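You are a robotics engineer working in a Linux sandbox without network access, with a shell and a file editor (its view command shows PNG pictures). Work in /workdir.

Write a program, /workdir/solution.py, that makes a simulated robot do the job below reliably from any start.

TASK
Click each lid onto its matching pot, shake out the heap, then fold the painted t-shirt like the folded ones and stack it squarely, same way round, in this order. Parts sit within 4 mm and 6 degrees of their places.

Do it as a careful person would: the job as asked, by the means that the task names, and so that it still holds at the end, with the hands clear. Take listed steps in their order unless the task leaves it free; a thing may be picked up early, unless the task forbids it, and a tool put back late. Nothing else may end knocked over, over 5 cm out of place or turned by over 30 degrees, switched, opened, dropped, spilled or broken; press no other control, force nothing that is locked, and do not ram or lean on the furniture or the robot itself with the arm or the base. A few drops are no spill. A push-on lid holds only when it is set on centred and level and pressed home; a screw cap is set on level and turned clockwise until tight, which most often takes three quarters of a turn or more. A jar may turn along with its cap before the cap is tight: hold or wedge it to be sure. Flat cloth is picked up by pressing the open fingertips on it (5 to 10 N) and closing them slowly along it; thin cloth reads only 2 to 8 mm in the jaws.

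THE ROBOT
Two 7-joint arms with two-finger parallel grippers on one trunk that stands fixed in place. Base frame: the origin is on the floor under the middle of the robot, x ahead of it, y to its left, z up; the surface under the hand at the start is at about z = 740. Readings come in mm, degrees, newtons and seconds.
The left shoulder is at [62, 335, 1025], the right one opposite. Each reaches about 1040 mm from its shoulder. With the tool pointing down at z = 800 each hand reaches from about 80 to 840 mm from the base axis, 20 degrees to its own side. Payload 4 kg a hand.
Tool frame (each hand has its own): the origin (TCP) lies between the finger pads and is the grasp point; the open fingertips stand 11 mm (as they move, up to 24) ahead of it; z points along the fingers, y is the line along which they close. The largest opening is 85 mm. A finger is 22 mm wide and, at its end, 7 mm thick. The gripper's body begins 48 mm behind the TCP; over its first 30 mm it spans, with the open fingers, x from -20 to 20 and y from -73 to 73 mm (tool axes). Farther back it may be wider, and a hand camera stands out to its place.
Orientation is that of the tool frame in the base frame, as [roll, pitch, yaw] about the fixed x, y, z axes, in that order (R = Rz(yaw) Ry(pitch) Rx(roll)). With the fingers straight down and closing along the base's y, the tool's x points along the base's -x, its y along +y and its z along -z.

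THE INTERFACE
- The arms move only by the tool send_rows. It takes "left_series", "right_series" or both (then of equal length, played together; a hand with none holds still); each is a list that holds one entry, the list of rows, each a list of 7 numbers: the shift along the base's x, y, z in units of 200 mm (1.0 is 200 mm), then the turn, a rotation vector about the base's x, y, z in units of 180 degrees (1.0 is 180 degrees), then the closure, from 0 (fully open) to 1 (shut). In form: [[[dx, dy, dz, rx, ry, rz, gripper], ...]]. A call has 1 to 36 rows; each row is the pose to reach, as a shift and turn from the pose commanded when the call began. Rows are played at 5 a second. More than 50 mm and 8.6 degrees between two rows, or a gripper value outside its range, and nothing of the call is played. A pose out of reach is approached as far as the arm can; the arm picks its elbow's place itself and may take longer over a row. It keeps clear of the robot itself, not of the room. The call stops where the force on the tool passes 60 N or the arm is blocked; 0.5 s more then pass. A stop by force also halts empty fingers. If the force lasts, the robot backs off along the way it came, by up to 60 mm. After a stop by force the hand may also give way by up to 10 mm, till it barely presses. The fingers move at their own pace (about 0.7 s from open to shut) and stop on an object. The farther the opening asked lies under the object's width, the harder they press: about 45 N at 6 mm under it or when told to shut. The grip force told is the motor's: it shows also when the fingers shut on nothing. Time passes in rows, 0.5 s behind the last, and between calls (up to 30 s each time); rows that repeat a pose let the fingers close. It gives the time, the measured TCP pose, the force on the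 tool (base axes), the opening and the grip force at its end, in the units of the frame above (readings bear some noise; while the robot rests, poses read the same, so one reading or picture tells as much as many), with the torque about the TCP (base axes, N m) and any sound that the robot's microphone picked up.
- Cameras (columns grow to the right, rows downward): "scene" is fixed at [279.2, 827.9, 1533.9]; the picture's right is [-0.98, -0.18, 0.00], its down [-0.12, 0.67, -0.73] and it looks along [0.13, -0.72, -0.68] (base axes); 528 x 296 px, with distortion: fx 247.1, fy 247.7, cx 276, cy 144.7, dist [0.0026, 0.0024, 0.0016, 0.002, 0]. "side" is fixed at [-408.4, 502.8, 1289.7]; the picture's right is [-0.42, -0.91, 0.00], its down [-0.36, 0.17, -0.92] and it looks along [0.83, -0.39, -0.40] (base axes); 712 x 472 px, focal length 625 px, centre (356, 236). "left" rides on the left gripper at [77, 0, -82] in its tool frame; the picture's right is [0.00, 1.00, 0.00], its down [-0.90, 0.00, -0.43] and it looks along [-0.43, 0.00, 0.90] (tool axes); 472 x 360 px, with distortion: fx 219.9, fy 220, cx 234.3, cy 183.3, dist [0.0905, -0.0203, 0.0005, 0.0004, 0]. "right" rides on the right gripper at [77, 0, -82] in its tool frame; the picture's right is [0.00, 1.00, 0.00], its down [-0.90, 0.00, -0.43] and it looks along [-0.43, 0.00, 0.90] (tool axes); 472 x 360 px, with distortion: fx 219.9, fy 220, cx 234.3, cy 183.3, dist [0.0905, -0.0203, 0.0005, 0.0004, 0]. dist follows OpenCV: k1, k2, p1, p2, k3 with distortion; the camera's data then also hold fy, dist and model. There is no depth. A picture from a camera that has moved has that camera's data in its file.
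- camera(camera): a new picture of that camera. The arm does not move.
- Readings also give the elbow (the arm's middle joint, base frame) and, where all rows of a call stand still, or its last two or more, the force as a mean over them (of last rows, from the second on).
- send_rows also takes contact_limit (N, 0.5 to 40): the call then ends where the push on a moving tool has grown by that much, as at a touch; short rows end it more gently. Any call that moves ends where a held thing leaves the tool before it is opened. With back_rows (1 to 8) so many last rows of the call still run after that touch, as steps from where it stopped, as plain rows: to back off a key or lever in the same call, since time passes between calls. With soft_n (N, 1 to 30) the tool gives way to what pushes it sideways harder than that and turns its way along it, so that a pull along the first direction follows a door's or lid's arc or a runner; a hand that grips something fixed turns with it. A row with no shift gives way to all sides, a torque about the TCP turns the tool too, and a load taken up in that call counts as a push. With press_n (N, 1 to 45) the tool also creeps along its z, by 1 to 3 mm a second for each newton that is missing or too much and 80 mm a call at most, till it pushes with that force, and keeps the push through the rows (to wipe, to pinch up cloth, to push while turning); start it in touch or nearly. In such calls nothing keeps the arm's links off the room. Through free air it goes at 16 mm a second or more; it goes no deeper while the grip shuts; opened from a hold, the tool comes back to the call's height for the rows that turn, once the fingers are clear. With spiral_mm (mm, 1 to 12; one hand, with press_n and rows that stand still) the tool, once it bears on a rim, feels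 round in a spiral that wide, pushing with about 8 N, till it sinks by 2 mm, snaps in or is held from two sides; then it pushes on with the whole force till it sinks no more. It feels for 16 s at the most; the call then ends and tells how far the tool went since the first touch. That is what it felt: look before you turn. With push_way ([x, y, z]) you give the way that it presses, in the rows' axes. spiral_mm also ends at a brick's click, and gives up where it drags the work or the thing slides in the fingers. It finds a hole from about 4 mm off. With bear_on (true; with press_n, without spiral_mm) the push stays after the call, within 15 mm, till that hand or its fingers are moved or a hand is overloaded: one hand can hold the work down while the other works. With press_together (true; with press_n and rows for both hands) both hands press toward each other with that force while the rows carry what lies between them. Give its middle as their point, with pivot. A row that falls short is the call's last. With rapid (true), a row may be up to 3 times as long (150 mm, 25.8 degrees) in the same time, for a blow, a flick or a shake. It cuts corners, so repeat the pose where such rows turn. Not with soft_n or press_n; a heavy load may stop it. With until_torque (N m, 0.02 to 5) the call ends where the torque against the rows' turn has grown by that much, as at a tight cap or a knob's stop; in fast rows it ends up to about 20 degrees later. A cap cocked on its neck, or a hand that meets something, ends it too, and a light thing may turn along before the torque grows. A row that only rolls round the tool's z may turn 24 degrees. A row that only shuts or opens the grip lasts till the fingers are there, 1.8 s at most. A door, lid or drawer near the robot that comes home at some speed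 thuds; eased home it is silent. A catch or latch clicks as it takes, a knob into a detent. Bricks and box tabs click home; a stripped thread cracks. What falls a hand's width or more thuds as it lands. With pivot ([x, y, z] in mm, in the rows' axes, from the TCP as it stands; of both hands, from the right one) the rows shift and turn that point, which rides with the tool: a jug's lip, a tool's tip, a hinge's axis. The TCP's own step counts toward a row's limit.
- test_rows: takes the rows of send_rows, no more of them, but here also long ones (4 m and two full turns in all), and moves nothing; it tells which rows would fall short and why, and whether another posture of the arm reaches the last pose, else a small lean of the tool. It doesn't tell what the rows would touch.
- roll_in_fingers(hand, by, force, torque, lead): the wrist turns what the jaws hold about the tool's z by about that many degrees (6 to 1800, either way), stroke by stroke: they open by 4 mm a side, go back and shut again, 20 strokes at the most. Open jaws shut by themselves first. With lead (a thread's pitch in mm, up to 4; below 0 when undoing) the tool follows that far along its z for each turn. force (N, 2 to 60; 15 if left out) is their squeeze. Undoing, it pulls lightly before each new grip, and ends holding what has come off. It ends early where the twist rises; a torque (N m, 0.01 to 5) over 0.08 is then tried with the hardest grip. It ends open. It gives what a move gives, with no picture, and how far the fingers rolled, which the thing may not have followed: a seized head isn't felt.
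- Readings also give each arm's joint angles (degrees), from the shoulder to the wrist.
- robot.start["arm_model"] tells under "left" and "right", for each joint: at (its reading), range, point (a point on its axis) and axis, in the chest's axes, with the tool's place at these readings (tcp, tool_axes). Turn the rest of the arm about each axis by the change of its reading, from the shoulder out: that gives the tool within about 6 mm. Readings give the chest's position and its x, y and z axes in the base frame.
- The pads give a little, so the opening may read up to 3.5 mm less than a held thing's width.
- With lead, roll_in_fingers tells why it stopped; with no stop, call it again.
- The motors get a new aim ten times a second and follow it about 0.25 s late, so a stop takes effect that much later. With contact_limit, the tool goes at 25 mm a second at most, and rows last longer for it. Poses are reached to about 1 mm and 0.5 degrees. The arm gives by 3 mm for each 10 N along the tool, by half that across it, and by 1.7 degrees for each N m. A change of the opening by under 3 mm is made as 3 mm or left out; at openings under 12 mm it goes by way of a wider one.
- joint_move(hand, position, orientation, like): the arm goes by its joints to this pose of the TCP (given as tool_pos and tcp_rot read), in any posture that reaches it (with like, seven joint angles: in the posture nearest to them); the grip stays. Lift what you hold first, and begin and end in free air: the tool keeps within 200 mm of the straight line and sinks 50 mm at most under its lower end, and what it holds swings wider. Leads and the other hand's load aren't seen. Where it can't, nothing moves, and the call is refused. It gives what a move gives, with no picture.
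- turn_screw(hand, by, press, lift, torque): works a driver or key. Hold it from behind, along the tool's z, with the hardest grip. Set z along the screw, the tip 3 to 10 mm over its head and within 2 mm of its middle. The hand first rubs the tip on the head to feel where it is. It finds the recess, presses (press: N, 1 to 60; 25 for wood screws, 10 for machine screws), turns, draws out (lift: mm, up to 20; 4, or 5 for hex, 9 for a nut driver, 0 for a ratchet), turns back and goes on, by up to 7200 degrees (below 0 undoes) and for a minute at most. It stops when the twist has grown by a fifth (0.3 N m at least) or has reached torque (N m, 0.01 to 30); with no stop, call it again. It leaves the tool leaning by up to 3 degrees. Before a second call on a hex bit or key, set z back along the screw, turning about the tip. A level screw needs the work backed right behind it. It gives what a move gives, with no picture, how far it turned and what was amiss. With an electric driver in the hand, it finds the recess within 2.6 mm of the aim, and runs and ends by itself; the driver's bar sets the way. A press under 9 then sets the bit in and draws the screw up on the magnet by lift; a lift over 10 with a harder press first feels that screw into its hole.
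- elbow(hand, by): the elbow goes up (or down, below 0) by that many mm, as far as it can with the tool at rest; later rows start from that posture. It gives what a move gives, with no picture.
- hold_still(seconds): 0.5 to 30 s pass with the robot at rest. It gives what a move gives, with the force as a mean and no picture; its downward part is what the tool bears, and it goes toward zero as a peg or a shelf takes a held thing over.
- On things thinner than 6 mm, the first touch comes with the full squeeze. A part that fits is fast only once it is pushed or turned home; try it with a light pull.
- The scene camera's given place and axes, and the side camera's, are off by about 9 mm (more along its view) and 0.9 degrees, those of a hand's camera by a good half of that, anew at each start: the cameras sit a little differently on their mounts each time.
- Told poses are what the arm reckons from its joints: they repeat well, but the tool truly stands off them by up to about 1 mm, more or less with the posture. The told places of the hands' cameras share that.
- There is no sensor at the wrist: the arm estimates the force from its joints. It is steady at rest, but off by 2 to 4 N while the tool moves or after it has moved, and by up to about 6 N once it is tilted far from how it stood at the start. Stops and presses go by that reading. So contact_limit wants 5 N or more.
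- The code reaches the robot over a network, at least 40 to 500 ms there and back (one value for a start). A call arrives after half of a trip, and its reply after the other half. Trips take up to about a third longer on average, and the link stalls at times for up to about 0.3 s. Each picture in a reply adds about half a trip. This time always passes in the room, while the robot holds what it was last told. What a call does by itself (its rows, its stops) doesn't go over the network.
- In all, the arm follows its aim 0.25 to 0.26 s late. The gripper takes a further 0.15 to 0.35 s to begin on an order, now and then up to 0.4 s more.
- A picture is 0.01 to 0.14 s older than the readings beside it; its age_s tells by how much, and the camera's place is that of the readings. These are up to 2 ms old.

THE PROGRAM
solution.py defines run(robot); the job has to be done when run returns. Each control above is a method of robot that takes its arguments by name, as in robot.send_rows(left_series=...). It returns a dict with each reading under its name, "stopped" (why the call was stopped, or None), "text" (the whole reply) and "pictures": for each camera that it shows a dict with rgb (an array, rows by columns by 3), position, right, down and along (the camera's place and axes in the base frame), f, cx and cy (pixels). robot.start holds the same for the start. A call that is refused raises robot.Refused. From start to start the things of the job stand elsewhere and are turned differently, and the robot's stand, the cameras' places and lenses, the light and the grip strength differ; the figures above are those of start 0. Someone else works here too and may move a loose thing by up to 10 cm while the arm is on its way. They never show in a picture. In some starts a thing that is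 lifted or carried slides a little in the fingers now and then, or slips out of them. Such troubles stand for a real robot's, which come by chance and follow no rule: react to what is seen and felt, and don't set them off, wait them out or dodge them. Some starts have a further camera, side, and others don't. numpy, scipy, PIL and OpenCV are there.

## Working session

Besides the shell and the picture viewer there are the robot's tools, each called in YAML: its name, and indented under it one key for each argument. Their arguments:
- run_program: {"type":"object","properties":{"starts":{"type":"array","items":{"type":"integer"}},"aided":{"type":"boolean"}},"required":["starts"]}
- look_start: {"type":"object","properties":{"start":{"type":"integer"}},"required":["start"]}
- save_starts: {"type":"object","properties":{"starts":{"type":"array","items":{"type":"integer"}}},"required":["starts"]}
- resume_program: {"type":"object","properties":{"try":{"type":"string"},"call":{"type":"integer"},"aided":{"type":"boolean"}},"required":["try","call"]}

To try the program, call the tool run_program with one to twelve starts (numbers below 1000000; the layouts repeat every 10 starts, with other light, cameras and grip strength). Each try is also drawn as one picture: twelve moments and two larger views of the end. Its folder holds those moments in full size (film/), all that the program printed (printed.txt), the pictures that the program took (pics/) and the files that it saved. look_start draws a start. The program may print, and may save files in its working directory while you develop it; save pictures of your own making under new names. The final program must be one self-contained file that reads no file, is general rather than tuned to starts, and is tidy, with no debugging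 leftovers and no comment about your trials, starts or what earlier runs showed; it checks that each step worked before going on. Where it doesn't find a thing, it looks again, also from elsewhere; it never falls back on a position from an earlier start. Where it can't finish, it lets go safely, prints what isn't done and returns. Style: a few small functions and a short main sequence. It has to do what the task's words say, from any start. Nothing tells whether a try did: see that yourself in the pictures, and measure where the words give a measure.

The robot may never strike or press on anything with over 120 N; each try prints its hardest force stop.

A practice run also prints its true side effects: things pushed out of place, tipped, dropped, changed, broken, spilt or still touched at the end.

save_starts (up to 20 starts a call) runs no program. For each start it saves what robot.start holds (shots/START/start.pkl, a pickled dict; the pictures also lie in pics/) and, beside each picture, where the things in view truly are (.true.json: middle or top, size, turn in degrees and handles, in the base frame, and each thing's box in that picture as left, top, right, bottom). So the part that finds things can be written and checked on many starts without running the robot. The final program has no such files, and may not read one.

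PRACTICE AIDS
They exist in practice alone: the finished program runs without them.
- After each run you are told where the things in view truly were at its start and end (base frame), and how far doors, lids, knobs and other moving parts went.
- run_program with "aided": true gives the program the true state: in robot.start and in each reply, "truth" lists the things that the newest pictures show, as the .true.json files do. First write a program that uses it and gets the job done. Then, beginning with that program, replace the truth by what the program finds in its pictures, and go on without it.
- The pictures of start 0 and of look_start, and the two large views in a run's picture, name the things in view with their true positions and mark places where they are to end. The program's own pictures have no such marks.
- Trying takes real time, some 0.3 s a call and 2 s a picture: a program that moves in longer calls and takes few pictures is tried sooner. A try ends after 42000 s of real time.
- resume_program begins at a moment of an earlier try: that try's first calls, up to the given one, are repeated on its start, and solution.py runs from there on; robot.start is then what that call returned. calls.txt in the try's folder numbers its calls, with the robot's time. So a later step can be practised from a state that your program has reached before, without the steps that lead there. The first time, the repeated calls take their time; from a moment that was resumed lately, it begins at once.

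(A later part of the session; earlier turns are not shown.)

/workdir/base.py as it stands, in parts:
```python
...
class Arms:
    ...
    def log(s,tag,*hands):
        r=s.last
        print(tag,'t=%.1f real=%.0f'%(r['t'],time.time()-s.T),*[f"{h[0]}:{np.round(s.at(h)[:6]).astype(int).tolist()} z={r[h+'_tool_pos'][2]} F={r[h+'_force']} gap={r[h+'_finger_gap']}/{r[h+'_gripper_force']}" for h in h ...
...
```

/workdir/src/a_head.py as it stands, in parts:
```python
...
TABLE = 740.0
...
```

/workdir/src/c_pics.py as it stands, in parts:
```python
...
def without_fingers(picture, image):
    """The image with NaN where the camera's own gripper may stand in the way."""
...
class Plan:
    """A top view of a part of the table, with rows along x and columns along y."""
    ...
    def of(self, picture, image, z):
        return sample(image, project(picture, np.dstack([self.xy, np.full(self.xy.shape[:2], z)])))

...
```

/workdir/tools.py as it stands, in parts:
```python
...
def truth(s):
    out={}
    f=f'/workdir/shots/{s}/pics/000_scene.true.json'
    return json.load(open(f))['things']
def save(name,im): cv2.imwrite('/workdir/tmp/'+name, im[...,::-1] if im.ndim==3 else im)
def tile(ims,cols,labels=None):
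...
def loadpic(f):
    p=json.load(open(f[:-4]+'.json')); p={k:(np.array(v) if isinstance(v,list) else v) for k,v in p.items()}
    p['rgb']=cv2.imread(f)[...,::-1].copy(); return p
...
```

run_program:
  starts: [10,11,12,13,14,15,16,17,18,19]

```text
start 10: the program ran to its end; ended at 396 s after 254 calls; force stops 0; side effects: none; picture: runs/010_start10/film.png
truly, at the start (base frame, mm): fabric paint set middle [512.0, 387.0, 765.0], turned 33.0 degrees; red pot lid middle [371.0, 515.0, 752.0], turned -156.0 degrees; blue pot lid middle [571.0, 530.0, 751.0], turned 100.0 degrees; yellow pot lid middle [307.0, 474.0, 750.0], turned 94.0 degrees; painted t-shirt middle [763.0, -448.0, 772.0], its own corners (two of the hem, then the upper outer ends) [[749.0, -370.0, 741.0], [765.0, -441.0, 741.0], [670.0, -508.0, 741.0], [833.0, -385.0, 741.0]], the middle of its top edge [750.0, -534.0, 745.0], 21% lying open; paint set board middle [447.0, 464.0, 743.0], turned -90.0 degrees; folded t-shirt middle [467.0, -260.0, 771.0], turned -69.0 degrees; folded t-shirt middle [473.0, -258.0, 750.0], turned -70.0 degrees
truly, at the end (base frame, mm): fabric paint set middle [513.0, 388.0, 765.0], turned 34.0 degrees; red pot lid middle [551.0, 331.0, 784.0], turned -155.0 degrees; blue pot lid middle [513.0, 387.0, 786.0], turned 99.0 degrees; yellow pot lid middle [475.0, 444.0, 789.0], turned 97.0 degrees; painted t-shirt middle [763.0, -448.0, 772.0], its own corners (two of the hem, then the upper outer ends) [[749.0, -370.0, 741.0], [765.0, -441.0, 741.0], [670.0, -508.0, 741.0], [833.0, -385.0, 741.0]], the middle of its top edge [750.0, -534.0, 745.0], 21% lying open; folded t-shirt middle [467.0, -260.0, 771.0], turned -69.0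 degrees; folded t-shirt middle [473.0, -258.0, 750.0], turned -70.0 degrees; paint set board middle [447.0, 464.0, 743.0], turned -90.0 degrees

start 11: the program ran to its end; ended at 367 s after 221 calls; force stops 0; side effects: none; picture: runs/010_start11/film.png
truly, at the start (base frame, mm): fabric paint set middle [405.0, 348.0, 766.0], turned -75.0 degrees; red pot lid middle [428.0, 469.0, 752.0], turned -96.0 degrees; blue pot lid middle [531.0, 447.0, 752.0], turned -60.0 degrees; yellow pot lid middle [369.0, 519.0, 750.0], turned -30.0 degrees; painted t-shirt middle [785.0, -482.0, 772.0], its own corners (two of the hem, then the upper outer ends) [[815.0, -409.0, 741.0], [792.0, -478.0, 741.0], [675.0, -486.0, 741.0], [878.0, -465.0, 741.0]], the middle of its top edge [730.0, -549.0, 745.0], 20% lying open; paint set board middle [424.0, 427.0, 743.0], turned -96.0 degrees; folded t-shirt middle [449.0, -346.0, 771.0], turned -72.0 degrees; folded t-shirt middle [455.0, -341.0, 750.0], turned -73.0 degrees
truly, at the end (base frame, mm): fabric paint set middle [405.0, 348.0, 766.0], turned -75.0 degrees; red pot lid middle [339.0, 330.0, 784.0], turned -96.0 degrees; blue pot lid middle [405.0, 347.0, 787.0], turned -60.0 degrees; yellow pot lid middle [471.0, 364.0, 789.0], turned -24.0 degrees; painted t-shirt middle [785.0, -482.0, 772.0], its own corners (two of the hem, then the upper outer ends) [[815.0, -409.0, 741.0], [792.0, -478.0, 741.0], [675.0, -486.0, 741.0], [878.0, -465.0, 741.0]], the middle of its top edge [730.0, -549.0, 745.0], 20% lying open; folded t-shirt middle [449.0, -346.0, 771.0], turned -72.0 degrees; folded t-shirt middle [455.0, -341.0, 750.0], turned -73.0 degrees; paint set board middle [424.0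, 427.0, 743.0], turned -96.0 degrees

start 12: the program ran to its end; ended at 376 s after 220 calls; force stops 0; side effects: none; picture: runs/010_start12/film.png
truly, at the start (base frame, mm): fabric paint set middle [403.0, 384.0, 765.0], turned 85.0 degrees; red pot lid middle [376.0, 485.0, 752.0], turned -81.0 degrees; blue pot lid middle [527.0, 504.0, 752.0], turned -13.0 degrees; yellow pot lid middle [297.0, 556.0, 751.0], turned -143.0 degrees; painted t-shirt middle [709.0, -428.0, 772.0], its own corners (two of the hem, then the upper outer ends) [[694.0, -350.0, 741.0], [711.0, -421.0, 741.0], [617.0, -490.0, 741.0], [778.0, -363.0, 741.0]], the middle of its top edge [697.0, -514.0, 745.0], 21% lying open; paint set board middle [400.0, 472.0, 743.0], turned -92.0 degrees; folded t-shirt middle [418.0, -217.0, 771.0], turned -100.0 degrees; folded t-shirt middle [424.0, -224.0, 750.0], turned -101.0 degrees
truly, at the end (base frame, mm): fabric paint set middle [404.0, 385.0, 765.0], turned 85.0 degrees; red pot lid middle [472.0, 376.0, 786.0], turned -81.0 degrees; blue pot lid middle [404.0, 381.0, 786.0], turned -12.0 degrees; yellow pot lid middle [336.0, 387.0, 786.0], turned -143.0 degrees; painted t-shirt middle [709.0, -428.0, 772.0], its own corners (two of the hem, then the upper outer ends) [[694.0, -350.0, 741.0], [711.0, -421.0, 741.0], [617.0, -490.0, 741.0], [778.0, -363.0, 741.0]], the middle of its top edge [697.0, -514.0, 745.0], 21% lying open; folded t-shirt middle [418.0, -217.0, 771.0], turned -100.0 degrees; folded t-shirt middle [424.0, -224.0, 750.0], turned -101.0 degrees; paint set board middle [400.0, 472.0, 743.0], turned -92.0 degrees

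start 13: the program ran to its end; ended at 431 s after 221 calls; force stops 0; side effects: none; picture: runs/010_start13/film.png
truly, at the start (base frame, mm): fabric paint set middle [382.0, 341.0, 766.0], turned 108.0 degrees; red pot lid middle [438.0, 432.0, 752.0], turned -177.0 degrees; blue pot lid middle [509.0, 488.0, 752.0], turned -63.0 degrees; yellow pot lid middle [324.0, 489.0, 752.0], turned 38.0 degrees; painted t-shirt middle [796.0, -523.0, 772.0], its own corners (two of the hem, then the upper outer ends) [[796.0, -444.0, 741.0], [800.0, -517.0, 741.0], [695.0, -567.0, 741.0], [876.0, -473.0, 741.0]], the middle of its top edge [769.0, -606.0, 745.0], 21% lying open; paint set board middle [430.0, 428.0, 743.0], turned -83.0 degrees; folded t-shirt middle [464.0, -335.0, 771.0], turned -96.0 degrees; folded t-shirt middle [471.0, -340.0, 750.0], turned -97.0 degrees
truly, at the end (base frame, mm): fabric paint set middle [384.0, 340.0, 766.0], turned 108.0 degrees; red pot lid middle [448.0, 359.0, 789.0], turned -177.0 degrees; blue pot lid middle [384.0, 338.0, 787.0], turned -63.0 degrees; yellow pot lid middle [319.0, 317.0, 785.0], turned 38.0 degrees; painted t-shirt middle [796.0, -523.0, 772.0], its own corners (two of the hem, then the upper outer ends) [[796.0, -444.0, 741.0], [800.0, -517.0, 741.0], [695.0, -567.0, 741.0], [876.0, -473.0, 741.0]], the middle of its top edge [769.0, -606.0, 745.0], 21% lying open; folded t-shirt middle [464.0, -335.0, 771.0], turned -96.0 degrees; folded t-shirt middle [471.0, -340.0, 750.0], turned -97.0 degrees; paint set board middle [430.0, 428.0, 743.0], turned -83.0 degrees

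start 14: the program ran to its end; ended at 409 s after 222 calls; force stops 0; side effects: none; picture: runs/010_start14/film.png
truly, at the start (base frame, mm): fabric paint set middle [431.0, 342.0, 766.0], turned 69.0 degrees; red pot lid middle [415.0, 469.0, 752.0], turned -22.0 degrees; blue pot lid middle [555.0, 448.0, 751.0], turned -12.0 degrees; yellow pot lid middle [311.0, 443.0, 752.0], turned -111.0 degrees; painted t-shirt middle [788.0, -467.0, 772.0], its own corners (two of the hem, then the upper outer ends) [[784.0, -388.0, 741.0], [792.0, -460.0, 741.0], [690.0, -516.0, 741.0], [865.0, -412.0, 741.0]], the middle of its top edge [766.0, -551.0, 745.0], 21% lying open; paint set board middle [420.0, 408.0, 743.0], turned -88.0 degrees; folded t-shirt middle [421.0, -374.0, 771.0], turned -100.0 degrees; folded t-shirt middle [427.0, -381.0, 750.0], turned -102.0 degrees
truly, at the end (base frame, mm): fabric paint set middle [433.0, 342.0, 766.0], turned 69.0 degrees; red pot lid middle [496.0, 315.0, 785.0], turned -26.0 degrees; blue pot lid middle [433.0, 340.0, 787.0], turned -12.0 degrees; yellow pot lid middle [370.0, 365.0, 789.0], turned -104.0 degrees; painted t-shirt middle [788.0, -467.0, 772.0], its own corners (two of the hem, then the upper outer ends) [[784.0, -388.0, 741.0], [792.0, -460.0, 741.0], [690.0, -516.0, 741.0], [865.0, -412.0, 741.0]], the middle of its top edge [766.0, -551.0, 745.0], 21% lying open; folded t-shirt middle [421.0, -374.0, 771.0], turned -100.0 degrees; folded t-shirt middle [427.0, -381.0, 750.0], turned -102.0 degrees; paint set board middle [420.0, 408.0, 743.0], turned -88.0 degrees

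start 15: the program ran to its end; ended at 252 s after 139 calls; force stops 0; side effects: none; picture: runs/010_start15/film.png
truly, at the start (base frame, mm): fabric paint set middle [576.0, 406.0, 765.0], turned 3.0 degrees; red pot lid middle [421.0, 425.0, 752.0], turned -23.0 degrees; blue pot lid middle [403.0, 356.0, 752.0], turned -156.0 degrees; yellow pot lid middle [329.0, 413.0, 752.0], turned -136.0 degrees; painted t-shirt middle [742.0, -481.0, 772.0], its own corners (two of the hem, then the upper outer ends) [[706.0, -410.0, 741.0], [742.0, -473.0, 741.0], [671.0, -566.0, 741.0], [791.0, -400.0, 741.0]], the middle of its top edge [754.0, -567.0, 745.0], 21% lying open; paint set board middle [436.0, 419.0, 743.0], turned -89.0 degrees; folded t-shirt middle [476.0, -361.0, 771.0], turned -96.0 degrees; folded t-shirt middle [482.0, -365.0, 750.0], turned -97.0 degrees
truly, at the end (base frame, mm): fabric paint set middle [577.0, 406.0, 765.0], turned 4.0 degrees; red pot lid middle [584.0, 338.0, 785.0], turned -24.0 degrees; blue pot lid middle [403.0, 356.0, 752.0], turned -156.0 degrees; yellow pot lid middle [575.0, 474.0, 787.0], turned -131.0 degrees; painted t-shirt middle [742.0, -481.0, 772.0], its own corners (two of the hem, then the upper outer ends) [[706.0, -410.0, 741.0], [742.0, -473.0, 741.0], [671.0, -566.0, 741.0], [791.0, -400.0, 741.0]], the middle of its top edge [754.0, -567.0, 745.0], 21% lying open; paint set board middle [436.0, 419.0, 743.0], turned -89.0 degrees; gift tray middle [665.0, 795.0, 772.0], turned -90.0 degrees; folded t-shirt middle [476.0, -361.0, 771.0], turned -96.0 degrees; folded t-shirt middle [482.0, -365.0, 750.0], turned -97.0 degrees
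a hand did not get where it was sent (None)

start 16: the program ran to its end; ended at 404 s after 222 calls; force stops 0; side effects: none; picture: runs/010_start16/film.png
truly, at the start (base frame, mm): fabric paint set middle [419.0, 365.0, 767.0], turned -78.0 degrees; red pot lid middle [315.0, 443.0, 752.0], turned -77.0 degrees; blue pot lid middle [563.0, 496.0, 752.0], turned 39.0 degrees; yellow pot lid middle [374.0, 503.0, 750.0], turned 90.0 degrees; painted t-shirt middle [740.0, -455.0, 772.0], its own corners (two of the hem, then the upper outer ends) [[766.0, -380.0, 741.0], [746.0, -450.0, 741.0], [630.0, -463.0, 741.0], [832.0, -434.0, 741.0]], the middle of its top edge [686.0, -524.0, 745.0], 21% lying open; paint set board middle [446.0, 430.0, 743.0], turned -79.0 degrees; gift tray middle [665.0, 795.0, 772.0], turned -90.0 degrees; folded t-shirt middle [466.0, -316.0, 771.0], turned -98.0 degrees
truly, at the end (base frame, mm): fabric paint set middle [420.0, 365.0, 767.0], turned -77.0 degrees; red pot lid middle [354.0, 350.0, 788.0], turned -77.0 degrees; blue pot lid middle [420.0, 365.0, 788.0], turned 38.0 degrees; yellow pot lid middle [487.0, 380.0, 788.0], turned 91.0 degrees; painted t-shirt middle [740.0, -455.0, 772.0], its own corners (two of the hem, then the upper outer ends) [[766.0, -380.0, 741.0], [746.0, -450.0, 741.0], [630.0, -463.0, 741.0], [832.0, -434.0, 741.0]], the middle of its top edge [686.0, -524.0, 745.0], 21% lying open; folded t-shirt middle [466.0, -316.0, 771.0], turned -98.0 degrees; folded t-shirt middle [473.0, -323.0, 750.0], turned -99.0 degrees; paint set board middle [447.0, 430.0, 743.0], turned -79.0 degrees

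start 17: the program ran to its end; ended at 368 s after 220 calls; force stops 0; side effects: none; picture: runs/010_start17/film.png
truly, at the start (base frame, mm): fabric paint set middle [370.0, 303.0, 767.0], turned -80.0 degrees; red pot lid middle [394.0, 451.0, 752.0], turned -75.0 degrees; blue pot lid middle [486.0, 403.0, 752.0], turned 7.0 degrees; yellow pot lid middle [325.0, 451.0, 752.0], turned 46.0 degrees; painted t-shirt middle [704.0, -542.0, 772.0], its own corners (two of the hem, then the upper outer ends) [[674.0, -468.0, 741.0], [705.0, -534.0, 741.0], [627.0, -621.0, 741.0], [759.0, -465.0, 741.0]], the middle of its top edge [710.0, -628.0, 745.0], 20% lying open; paint set board middle [385.0, 374.0, 743.0], turned -95.0 degrees; folded t-shirt middle [382.0, -369.0, 771.0], turned -62.0 degrees; folded t-shirt middle [387.0, -370.0, 750.0], turned -63.0 degrees; gift tray middle [615.0, 745.0, 772.0], turned -90.0 degrees
truly, at the end (base frame, mm): fabric paint set middle [371.0, 303.0, 767.0], turned -80.0 degrees; red pot lid middle [304.0, 292.0, 788.0], turned -77.0 degrees; blue pot lid middle [371.0, 303.0, 788.0], turned 7.0 degrees; yellow pot lid middle [438.0, 315.0, 788.0], turned 46.0 degrees; painted t-shirt middle [704.0, -542.0, 772.0], its own corners (two of the hem, then the upper outer ends) [[674.0, -468.0, 741.0], [705.0, -534.0, 741.0], [627.0, -621.0, 741.0], [759.0, -465.0, 741.0]], the middle of its top edge [710.0, -628.0, 745.0], 20% lying open; folded t-shirt middle [382.0, -369.0, 771.0], turned -62.0 degrees; folded t-shirt middle [387.0, -370.0, 750.0], turned -63.0 degrees; paint set board middle [386.0, 374.0, 743.0], turned -95.0 degrees

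start 18: the program ran to its end; ended at 145 s after 77 calls; force stops 0; side effects: none; picture: runs/010_start18/film.png
truly, at the start (base frame, mm): fabric paint set middle [612.0, 497.0, 766.0], turned -106.0 degrees; red pot lid middle [495.0, 651.0, 752.0], turned 8.0 degrees; blue pot lid middle [421.0, 517.0, 752.0], turned -52.0 degrees; yellow pot lid middle [392.0, 604.0, 751.0], turned 60.0 degrees; painted t-shirt middle [781.0, -291.0, 772.0], its own corners (two of the hem, then the upper outer ends) [[790.0, -212.0, 741.0], [785.0, -285.0, 741.0], [675.0, -322.0, 741.0], [866.0, -250.0, 741.0]], the middle of its top edge [744.0, -369.0, 745.0], 20% lying open; paint set board middle [526.0, 573.0, 743.0], turned -90.0 degrees; folded t-shirt middle [495.0, -204.0, 771.0], turned -84.0 degrees; folded t-shirt middle [504.0, -199.0, 750.0], turned -85.0 degrees
truly, at the end (base frame, mm): fabric paint set middle [615.0, 497.0, 766.0], turned -106.0 degrees; red pot lid middle [550.0, 513.0, 790.0], turned 8.0 degrees; blue pot lid middle [422.0, 517.0, 752.0], turned -52.0 degrees; yellow pot lid middle [393.0, 604.0, 751.0], turned 60.0 degrees; painted t-shirt middle [781.0, -291.0, 772.0], its own corners (two of the hem, then the upper outer ends) [[790.0, -212.0, 741.0], [785.0, -285.0, 741.0], [675.0, -322.0, 741.0], [866.0, -250.0, 741.0]], the middle of its top edge [744.0, -369.0, 745.0], 20% lying open; paint set board middle [527.0, 573.0, 743.0], turned -90.0 degrees; folded t-shirt middle [495.0, -204.0, 771.0], turned -84.0 degrees; folded t-shirt middle [504.0, -199.0, 750.0], turned -85.0 degrees
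a hand did not get where it was sent (None)

start 19: the program ran to its end; ended at 360 s after 222 calls; force stops 0; side effects: none; picture: runs/010_start19/film.png
truly, at the start (base frame, mm): fabric paint set middle [409.0, 353.0, 767.0], turned -92.0 degrees; red pot lid middle [448.0, 431.0, 752.0], turned -9.0 degrees; blue pot lid middle [534.0, 406.0, 752.0], turned 179.0 degrees; yellow pot lid middle [279.0, 454.0, 751.0], turned 107.0 degrees; painted t-shirt middle [688.0, -504.0, 772.0], its own corners (two of the hem, then the upper outer ends) [[655.0, -432.0, 741.0], [689.0, -497.0, 741.0], [614.0, -586.0, 741.0], [740.0, -425.0, 741.0]], the middle of its top edge [697.0, -590.0, 745.0], 21% lying open; paint set board middle [411.0, 388.0, 743.0], turned -92.0 degrees; folded t-shirt middle [390.0, -312.0, 771.0], turned -97.0 degrees; folded t-shirt middle [396.0, -318.0, 750.0], turned -98.0 degrees; gift tray middle [615.0, 745.0, 772.0], turned -90.0 degrees
truly, at the end (base frame, mm): fabric paint set middle [410.0, 353.0, 767.0], turned -92.0 degrees; red pot lid middle [342.0, 356.0, 788.0], turned -9.0 degrees; blue pot lid middle [410.0, 353.0, 788.0], turned 180.0 degrees; yellow pot lid middle [478.0, 350.0, 788.0], turned 108.0 degrees; painted t-shirt middle [688.0, -504.0, 772.0], its own corners (two of the hem, then the upper outer ends) [[655.0, -432.0, 741.0], [689.0, -497.0, 741.0], [614.0, -586.0, 741.0], [740.0, -425.0, 741.0]], the middle of its top edge [697.0, -590.0, 745.0], 21% lying open; folded t-shirt middle [390.0, -312.0, 771.0], turned -97.0 degrees; folded t-shirt middle [396.0, -318.0, 750.0], turned -98.0 degrees; paint set board middle [412.0, 388.0, 743.0], turned -92.0 degrees
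```

```bash
cd /workdir; for s in 10 15 18; do echo == $s; grep -v '^elbow\|^raised' runs/010_start$s/log.txt | cut -c1-150; done; grep -h '^sits' runs/010_start*/log.txt | wc -l; grep -h 'trouble' runs/010_start*/log.txt; grep -c raised runs/010_start*/log.txt
```

```text
== 10
located red False 0 True [548.9 329.9 784.7] [-0.3  0.4 -0.1] [2.1 3.3] [-1.1  2. ]
located red True 0 True [370.1 514.9 757.5] [-0.2 -0.4 -0.1] [-0.  0.] [0. 0.]
still red True [0.2 0.6]
grasp [ 180.    0. -180.] 28.4 [0.4, 0.6, -1.5] 0.0
trouble the lid is not in the fingers
located red True 1 False [353.  430.7 757.8] [-17.1 -84.2   0.4] [-0.  0.] [-0.  0.]
still red True [0.5]
grasp [-180.    0.  160.] 38.9 [0.7, -0.7, -0.3] 21.4
still red False [62.   0.1  0.1]
set [ 1.  -0.3  5.2] [-1.5, -0.7, 8.9] []
located red True 0 True [549.6 329.7 790.3] [ 0.9  0.1 -0.3] [3.3 0.8] [2.1 3.3]
sits [ 0.7 -0.2  5.7] [ 1.2 -2.4]
press 18 [ 1.3 -0.6 -5.7] [-4.8, 0.4, 18.3] ['heard: snap']
located red True 0 True [549.3 329.8 789.2] [-0.2  0.1 -1.2] [3.1 2.2] [3.3 0.8]
sits [ 0.4 -0.1  4.5] [ 1.  -1.1]
located yellow False 0 True [474.7 443.4 789. ] [-0.1 -0.2 -1. ] [2.8 3.5] [-1.1  2. ]
located yellow True 0 True [305.6 474.5 755.2] [-0.4 -0.1 -0.4] [12.3  0.1] [12.3 -0.6]
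still yellow True [0.5 0.7]
grasp [ 175.    0. -150.] 38.9 [-0.6, 0.6, -0.5] 21.4
still yellow False [57.4  0.2  0.4]
set [-0.1  1.2  5.2] [-0.4, -0.9, 7.3] []
located yellow True 0 True [473.7 443.7 795.5] [-0.6  0.6  0.4] [1.  1.8] [2.8 3.5]
sits [-0.9  0.3  6.4] [-1.8 -1.6]
press 18 [ 1.5  1.4 -6.5] [-4.0, 0.5, 17.5] ['heard: snap']
located yellow True 0 True [474.1 443.4 794.1] [ 0.3 -0.3 -1.3] [0.4 1.9] [1.  1.8]
sits [-0.6  0.   5.1] [-2.4 -1.5]
located blue False 0 True [512.  387.3 786.6] [ 0.   0.8 -0.8] [1.7 2.7] [-1.1  2. ]
located blue True 0 True [572.1 531.  757.3] [0.3 0.2 1.4] [-10.4 -10.2] [-10.8  -8.9]
still blue True [90.3 78.3  0.5  0.6]
grasp [ 180.    0. -140.] 38.9 [0.7, -0.6, -0.8] 22.7
still blue False [63.8  0.3  0.3]
set [0.7 0.  6.3] [-0.2, 0.1, 8.1] []
located blue True 0 True [511.2 387.4 792.5] [-0.6  0.4 -0.1] [2.4 1.6] [1.7 2.7]
sits [-0.8  0.1  5.9] [ 0.7 -1. ]
press 18 [ 0.7  0.3 -5.5] [-4.0, -1.1, 18.5] ['heard: snap']
located blue True 0 True [512.3 387.3 791.8] [ 1.1 -0.  -0.7] [2.4 0.5] [2.4 1.6]
sits [0.3 0.1 5.2] [ 0.8 -2.1]
mounts {'left': array([ 1.59619445,  3.37040447,  1.33529715,  0.05109259, -0.02148889,
        0.3230001 ]), 'right': array([-8.52292702,  1.89272768,  8.60088827,  0.18811252, -0.317742  ,
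        0.29163513])}
== 15
located red False 0 True [580.4 338.5 785. ] [-0.3  1.  -0.2] [-4.  -2.3] [-6.1  0.4]
located red True 0 True [420.1 425.4 757.2] [-0.5  0.  -0.4] [-0.  0.] [-0.  0.]
still red True [0.8 0.5]
grasp [ 180.    0. -130.] 38.4 [0.1, -0.6, 2.5] 19.9
still red False [60.3  0.5  0.4]
set [ 1.9  1.  10.8] [-1.9, 0.8, 9.7] []
located red True 0 True [582.5 338.3 792.9] [ 1.6 -0.4  1.9] [-4.6  0.2] [-4.  -2.3]
sits [ 2.  -0.2  7.9] [-0.6  2.5]
press 18 [ 0.4 -0.1 -6.2] [-4.6, -0.4, 18.8] []
press 30 [-0.2  0.1 -7.4] [-8.1, -0.2, 31.1] ['heard: snap']
located red True 0 True [582.5 338.3 792. ] [ 0.1 -0.  -0.9] [-3.8  0.4] [-4.6  0.2]
sits [ 2.1 -0.2  7. ] [0.2 2.7]
located yellow False 0 True [574.5 474.4 788.1] [-0.   1.2  1.3] [ 2.  -2.5] [-6.1  0.4]
located yellow True 0 True [328.4 413.9 757.2] [-1.  -0.6 -0.6] [ 0. -0.] [-0.  0.]
still yellow True [0.6 0.5]
grasp [ 180.    0. -180.] 38.9 [1.1, 0.6, 1.1] 21.4
still yellow False [0.6 0.1]
set [1.1 0.3 8. ] [0.3, -0.9, 7.7] []
located yellow True 0 True [574.3 473.9 793.3] [ 0.  -0.7 -0.7] [-3.5  0.2] [ 2.  -2.5]
sits [-0.2 -0.5  5.3] [-5.5  2.6]
press 18 [ 2.4  0.4 -5.3] [-1.1, -1.3, 17.6] []
press 30 [ 2.9  0.7 -6.2] [-3.5, -2.1, 30.8] []
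press 45 [ 2.7  1.  -6.5] [-8.3, -3.0, 45.7] ['heard: snap']
mounts {'left': array([-2.45691518,  1.50356706,  5.31327906,  0.11237133,  0.47038188,
        0.3725463 ]), 'right': array([-2.74434776, -0.38094982, -2.03232735, -0.55759422, -0.44040196,
        0.49262536])}
== 18
located red False 0 True [548.  513.5 789.7] [-0.  -0.2 -0.1] [0.4 4.8] [-1.   3.4]
located red True 0 True [495.6 652.5 757. ] [-0.1 -0.2  1. ] [  1.2 -17.4] [  0.6 -16.4]
still red True [0.6 1.3]
grasp [180.   0. 100.] 38.9 [-1.2, 0.6, 1.7] 25.6
still red False [0.9 0.8]
set [0.3 1.5 4.8] [-2.9, 1.7, 8.6] []
located red True 0 True [548.3 512.5 796.3] [ 0.4 -0.5  0.6] [2.3 3.3] [0.4 4.8]
sits [ 0.3 -1.   6.5] [ 1.9 -1.6]
press 18 [ 1.2  2.8 -6.2] [-5.3, 1.3, 18.0] []
press 30 [ 1.9  3.2 -6.5] [-7.1, -0.7, 28.2] []
press 45 [ 3.1  3.3 -6.8] [-12.4, -2.2, 45.0] []
mounts {'left': array([-0.45573822,  4.43564577,  3.72692125, -0.58483522,  0.18911675,
       -0.46326733]), 'right': array([-2.81100519,  0.67135606,  4.87698872,  0.39206143,  0.23137321,
       -0.89609198])}
52
trouble the lid is not in the fingers
runs/010_start10/log.txt:39
runs/010_start11/log.txt:39
runs/010_start12/log.txt:38
runs/010_start13/log.txt:39
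runs/010_start14/log.txt:38
runs/010_start15/log.txt:17
runs/010_start16/log.txt:38
runs/010_start17/log.txt:37
runs/010_start18/log.txt:8
runs/010_start19/log.txt:39
```

```bash
cd /workdir; grep '^elbow\|^raised' runs/010_start18/log.txt | cut -c1-190 | head -14;  echo ...; grep '^elbow\|^raised' runs/010_start18/log.txt | cut -c1-190 | tail -6; echo; grep '^elbow\|^raised' runs/010_start15/log.txt | cut -c1-190 | tail -5; grep -h '^elbow right' runs/010_start1[0-3]/log.txt | cut -c1-190
```

```text
elbow left 7 [170.9, 372.0, 1428.9] [474.0, 450.0, 1101.0, -0.0, -0.0, 0.0, 85.0] [-18.1, 16.4, -2.6, 77.0, 0.9, 86.9, 15.5]
elbow left 6 [170.1, 372.0, 1428.8] [474.0, 450.0, 1100.0, -0.0, 0.0, -0.0, 85.0] [-18.3, 16.3, -2.6, 77.4, 0.6, 86.3, 15.7]
elbow left 83 [252.2, 624.0, 1257.0] [518.0, 664.0, 969.0, -80.0, -3.0, -20.0, 85.0] [-55.7, 57.1, -43.1, 41.9, 18.5, 101.3, 106.9]
elbow left -39 [394.0, 422.0, 1264.0] [563.0, 571.0, 983.0, 0.0, -20.0, -0.0, 85.0] [-14.5, 55.0, 26.2, 35.7, -10.8, 109.7, 31.2]
elbow left -204 [354.0, 127.1, 1248.0] [543.0, 460.0, 956.0, 80.0, -10.0, 25.0, 85.0] [36.3, 57.1, 81.2, 80.1, -30.0, 79.7, -42.2]
raised [311.0, 293.0, 1361.2] 35.4
elbow left -43 [346.8, 400.8, 1324.9] [564.0, 554.0, 982.0, 130.0, -10.0, -0.0, 85.0] [-12.7, 44.2, 22.1, 54.7, -10.3, 92.3, -99.7]
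elbow right 1 [55.1, -335.1, 1446.1] [420.0, -300.0, 1120.0, -0.0, 10.0, -0.0, 85.0] [-9.2, -0.4, -14.4, 94.1, 0.9, 76.4, -5.5]
elbow right -45 [279.1, -72.1, 1274.8] [456.0, 392.0, 1024.0, 10.0, 10.0, 35.0, 85.0] [50.8, 53.9, -23.2, 39.2, 12.3, 53.4, -53.3]
elbow right -115 [366.0, -116.0, 1219.1] [478.0, 376.0, 1016.0, 80.0, 7.0, 38.0, 85.0] [36.5, 63.4, -67.4, 41.6, 52.0, 57.8, 6.7]
raised [268.0, -71.8, 1283.9] 54.3
elbow left 158 [16.0, 501.0, 1407.0] [380.0, 600.0, 1120.0, -0.0, 10.0, 10.0, 85.0] [-100.4, 25.7, -91.8, 88.6, 33.8, 80.7, 8.9]
raised [56.9, 385.9, 1442.1] 62.5
elbow left 95 [314.9, 613.1, 1203.0] [556.0, 591.0, 906.0, -60.0, -12.0, -20.0, 85.0] [-46.8, 65.6, -51.2, 40.6, 29.1, 103.7, 74.7]
...
raised [263.0, 609.9, 1264.0] 108.4
elbow left 28 [302.8, 436.9, 1351.0] [548.0, 507.0, 848.0, -80.0, 0.0, 5.0, 56.0] [-22.5, 39.3, -8.2, 89.5, 12.3, 50.6, 88.5]
elbow left 17 [350.1, 541.0, 1244.9] [556.0, 589.0, 912.0, -60.0, -12.0, -20.0, 85.0] [-35.2, 58.6, -6.8, 40.7, -5.1, 101.7, 90.6]
elbow left -31 [409.9, 399.0, 1248.1] [571.0, 513.0, 933.0, -0.0, -25.0, 0.0, 85.0] [-10.3, 57.7, 18.8, 40.0, -6.1, 107.0, 23.4]
elbow left -172 [362.1, 162.0, 1265.1] [555.0, 436.0, 912.0, 60.0, -12.0, 20.0, 85.0] [30.6, 54.4, 65.6, 77.5, -25.6, 77.8, -30.4]
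raised [339.1, 298.0, 1337.9] 132.9

elbow left 57 [305.8, 470.0, 1336.0] [571.0, 477.0, 846.0, -0.0, 1.0, -2.0, 56.0] [-28.5, 42.6, -18.5, 85.2, 12.2, 53.5, 7.6]
elbow left 69 [344.0, 570.0, 1222.0] [582.0, 552.0, 911.0, -60.0, -12.0, -20.0, 85.0] [-39.3, 62.5, -36.2, 39.3, 15.9, 101.6, 76.2]
elbow left -31 [429.1, 380.0, 1222.0] [598.0, 474.0, 931.0, -0.0, -25.0, -0.0, 85.0] [-6.8, 61.8, 23.0, 31.8, -11.8, 112.2, 20.2]
elbow left -150 [365.9, 163.0, 1260.0] [581.0, 398.0, 911.0, 60.0, -12.0, 20.0, 85.0] [30.0, 55.3, 59.9, 70.1, -22.8, 81.8, -38.0]
raised [356.9, 258.0, 1314.0] 239.8
elbow right 1 [55.0, -335.1, 1446.1] [420.0, -300.0, 1120.0, -0.0, 10.0, 0.0, 85.0] [-13.7, -0.2, -18.7, 94.1, 0.8, 76.3, -5.3]
elbow right -80 [244.2, -204.1, 1381.9] [385.0, 254.0, 1024.0, 10.0, 10.0, 35.0, 85.0] [36.1, 32.5, -32.7, 83.2, 14.7, 33.3, -58.7]
elbow right -168 [355.0, -240.0, 1310.9] [416.0, 248.0, 1027.0, 80.0, 5.0, 35.0, 85.0] [18.6, 47.9, -67.2, 76.0, 44.7, 47.8, -3.3]
elbow right 1 [55.0, -335.0, 1446.0] [420.0, -300.0, 1121.0, -0.0, 10.0, -0.0, 85.0] [-3.3, -0.5, -8.7, 94.2, 1.0, 76.4, -5.6]
elbow right -57 [225.8, -191.0, 1386.0] [387.0, 259.0, 1024.0, 10.0, 10.0, 35.0, 85.0] [41.5, 31.3, -23.4, 82.8, 4.2, 32.3, -50.8]
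elbow right -135 [322.9, -224.0, 1335.9] [417.0, 255.0, 1027.0, 80.0, 5.0, 35.0, 85.0] [23.6, 43.1, -54.3, 74.6, 30.3, 43.9, 5.8]
elbow right 1 [54.9, -335.1, 1445.8] [420.0, -300.0, 1120.0, 0.0, 10.0, 0.0, 85.0] [-5.2, -0.5, -10.4, 94.3, 0.8, 76.3, -5.2]
elbow right -59 [221.9, -165.9, 1377.0] [360.0, 294.0, 1025.0, 10.0, 10.0, 35.0, 85.0] [46.9, 33.5, -23.7, 78.8, 11.2, 34.2, -60.3]
elbow right -156 [343.0, -197.8, 1307.1] [390.0, 290.0, 1026.0, 80.0, 5.0, 35.0, 85.0] [26.7, 48.6, -63.5, 71.1, 44.7, 49.1, -5.7]
elbow right 1 [54.2, -335.0, 1446.1] [420.0, -300.0, 1120.0, 0.0, 10.0, -0.0, 85.0] [-4.0, -0.6, -9.4, 94.4, 1.0, 76.2, -5.4]
elbow right -57 [211.1, -207.9, 1398.0] [367.0, 237.0, 1025.0, 10.0, 10.0, 35.0, 85.0] [40.6, 27.9, -24.4, 88.1, 4.5, 30.9, -52.0]
elbow right -143 [314.9, -247.1, 1349.0] [397.0, 232.0, 1026.0, 80.0, 5.0, 35.0, 85.0] [19.9, 40.2, -56.6, 81.3, 29.9, 40.9, 4.2]
```

```bash
cd /workdir; python - <<'EOF'
from tools import *
ims=[]
for s in range(10):
    T=truth(s); im=np.full((300,480,3),255,np.uint8); f=lambda p:(int((750-p[1])/3.2),int((1100-p[0])/3.2))
    for t in T:
        c=np.array(t['centre'][:2])
        if t['name'] in('folded t-shirt','fabric paint set','paint set board'):
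            a=np.radians(t['yaw']); R=np.array([[np.cos(a),-np.sin(a)],[np.sin(a),np.cos(a)]]); h=np.array(t['size'][:2])/2
            P=[c+R@(h*k) for k in ([1,1],[1,-1],[-1,-1],[-1,1])]; cv2.polylines(im,[np.array([f(p) for p in P])],True,(0,0,0) if 'board' not in t['name'] else (200,150,100))
        if t['name']=='painted t-shirt': cv2.circle(im,f(c),30,(0,150,0))
    for x in range(200,1100,100):
        cv2.putText(im,str(x),(0,f((x,0))[1]+3),0,0.3,(0,0,255))
        for y in range(-700,800,100): cv2.drawMarker(im,f((x,y)),(0,0,255) if y else (255,0,0),0,3)
    ims.append(im)
save('a.png',tile(ims,3,list(range(10))))
print(T[0].keys())
EOF
ls runs/006_start2/pics/*.png runs/006_start8/pics/*.png runs/006_start9/pics/*.png | xargs -n1 basename | tr '\n' ' '
```

```text
dict_keys(['name', 'centre', 'size', 'yaw', 'tilt', 'foot_top_z', 'box'])
000_left.png 000_right.png 000_scene.png 000_side.png 006_right.png 010_right.png 013_left.png 014_scene.png 015_right.png 019_left.png 020_scene.png 022_left.png 026_left.png 028_left.png 029_right.png 030_scene.png 032_left.png 033_right.png 034_scene.png 035_side.png 040_left.png 041_scene.png 000_left.png 000_right.png 000_scene.png 000_side.png 006_right.png 009_right.png 011_left.png 013_scene.png 015_left.png 016_scene.png 020_left.png 021_scene.png 000_left.png 000_right.png 000_scene.png 000_side.png 006_right.png 010_right.png 013_left.png 014_scene.png 015_right.png 019_left.png 020_scene.png 022_left.png 026_left.png 028_left.png 029_right.png 030_scene.png 032_left.png 033_right.png 034_scene.png 035_side.png 040_left.png 041_scene.png 
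```

View /workdir/tmp/a.png

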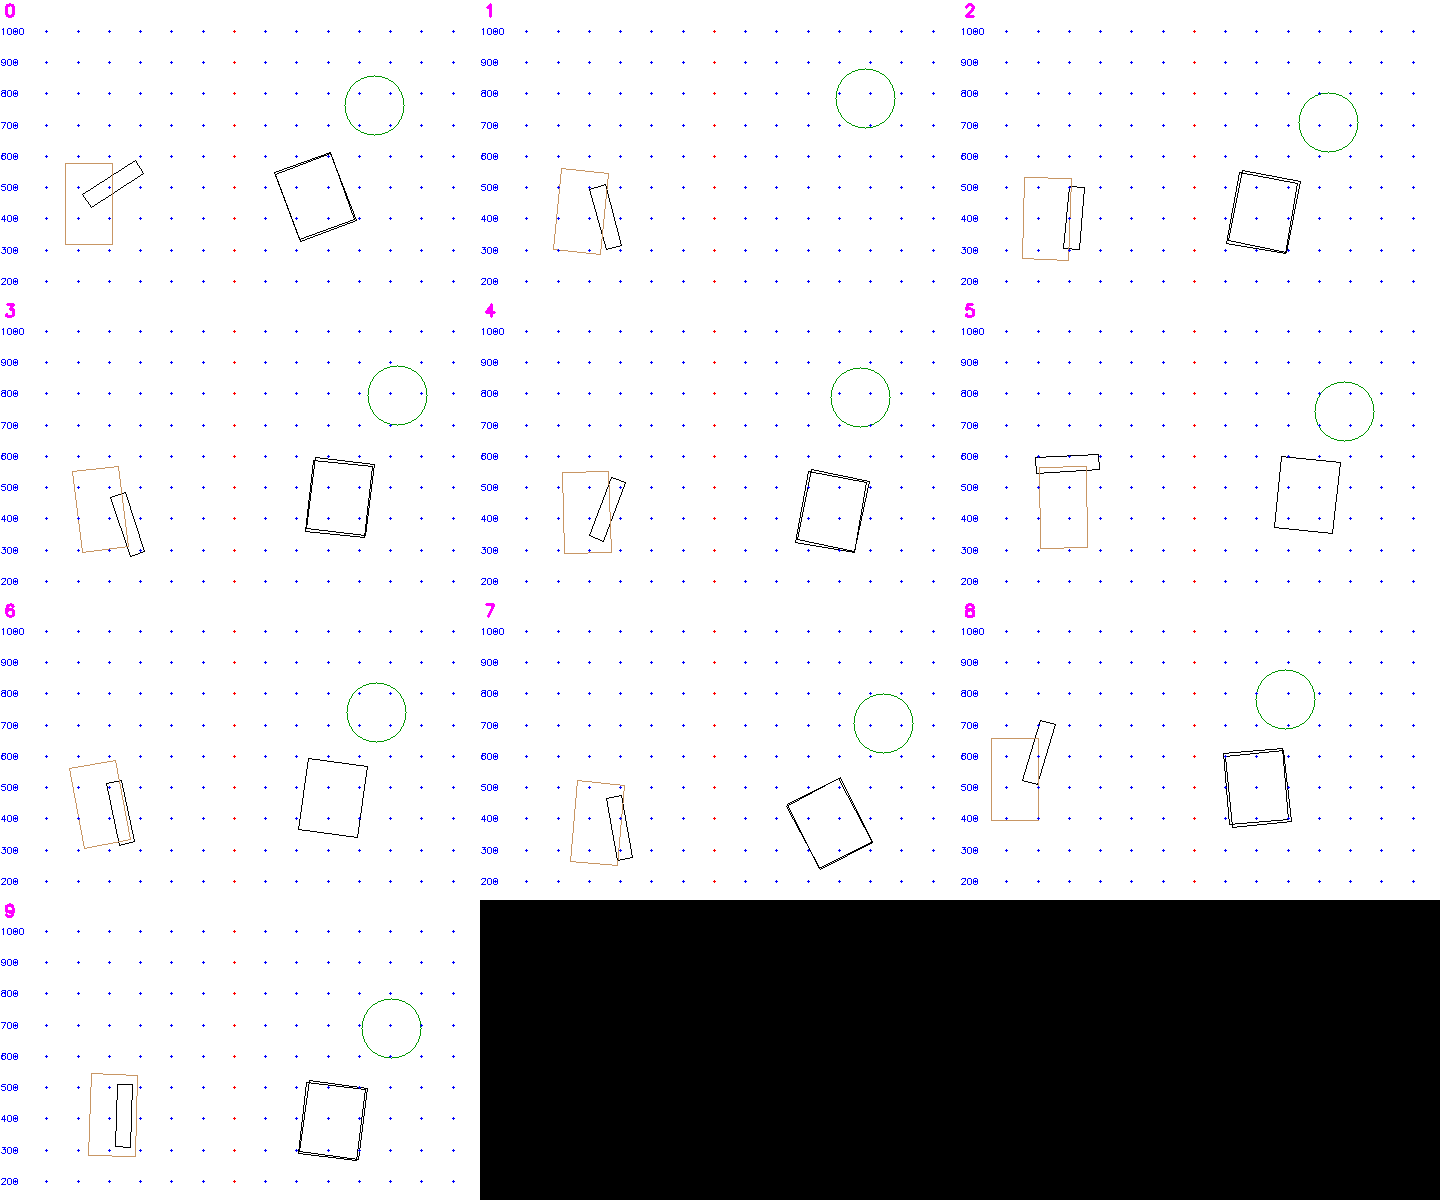

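```bash
cd /workdir; cat > t4.py <<'EOF'
import time,sys
from tools import *
exec(open('src/a_head.py').read()+open('src/c_pics.py').read())
fs=['runs/006_start2/pics/040_left.png','runs/006_start9/pics/040_left.png','runs/006_start9/pics/019_left.png','runs/006_start8/pics/020_left.png']
pl=Plan((200,-700),(1100,700),2.5); ims=[]
for f in fs:
    p=dict(loadpic(f),gap=85); top=pl.of(p,without_fingers(p,p['rgb']),TABLE+3); lg=np.log(top+4)
    w=lg[...,0]-lg[...,2]; g=lg[...,1]-(lg[...,0]+lg[...,2])/2; b=lg.mean(2)
    k=np.isfinite(w); k[:60]=0; k[300:]=0; k[:,:80]=0; k[:,-80:]=0
    w0=np.percentile(w[k],65); t=k&(abs(w-w0)<0.04); print(w0,np.median(g[t]),np.median(b[t]))
    F=np.dstack([(w-w0)*250+128,(g-np.median(g[t]))*600+128,(b-np.median(b[t]))*100+128])
    ims+=[np.nan_to_num(top).astype(np.uint8)[::-1,::-1]]+[np.clip(np.nan_to_num(F[...,i]),0,255).astype(np.uint8)[::-1,::-1] for i in (0,1)]
save('a.png',tile(ims,3))
EOF
python t4.py
```

```text
0.39276686 0.03567028 5.000461
0.25066566 0.075422764 5.066378
0.252682 0.075238705 5.0888004
0.46798757 0.052930355 5.015664
```

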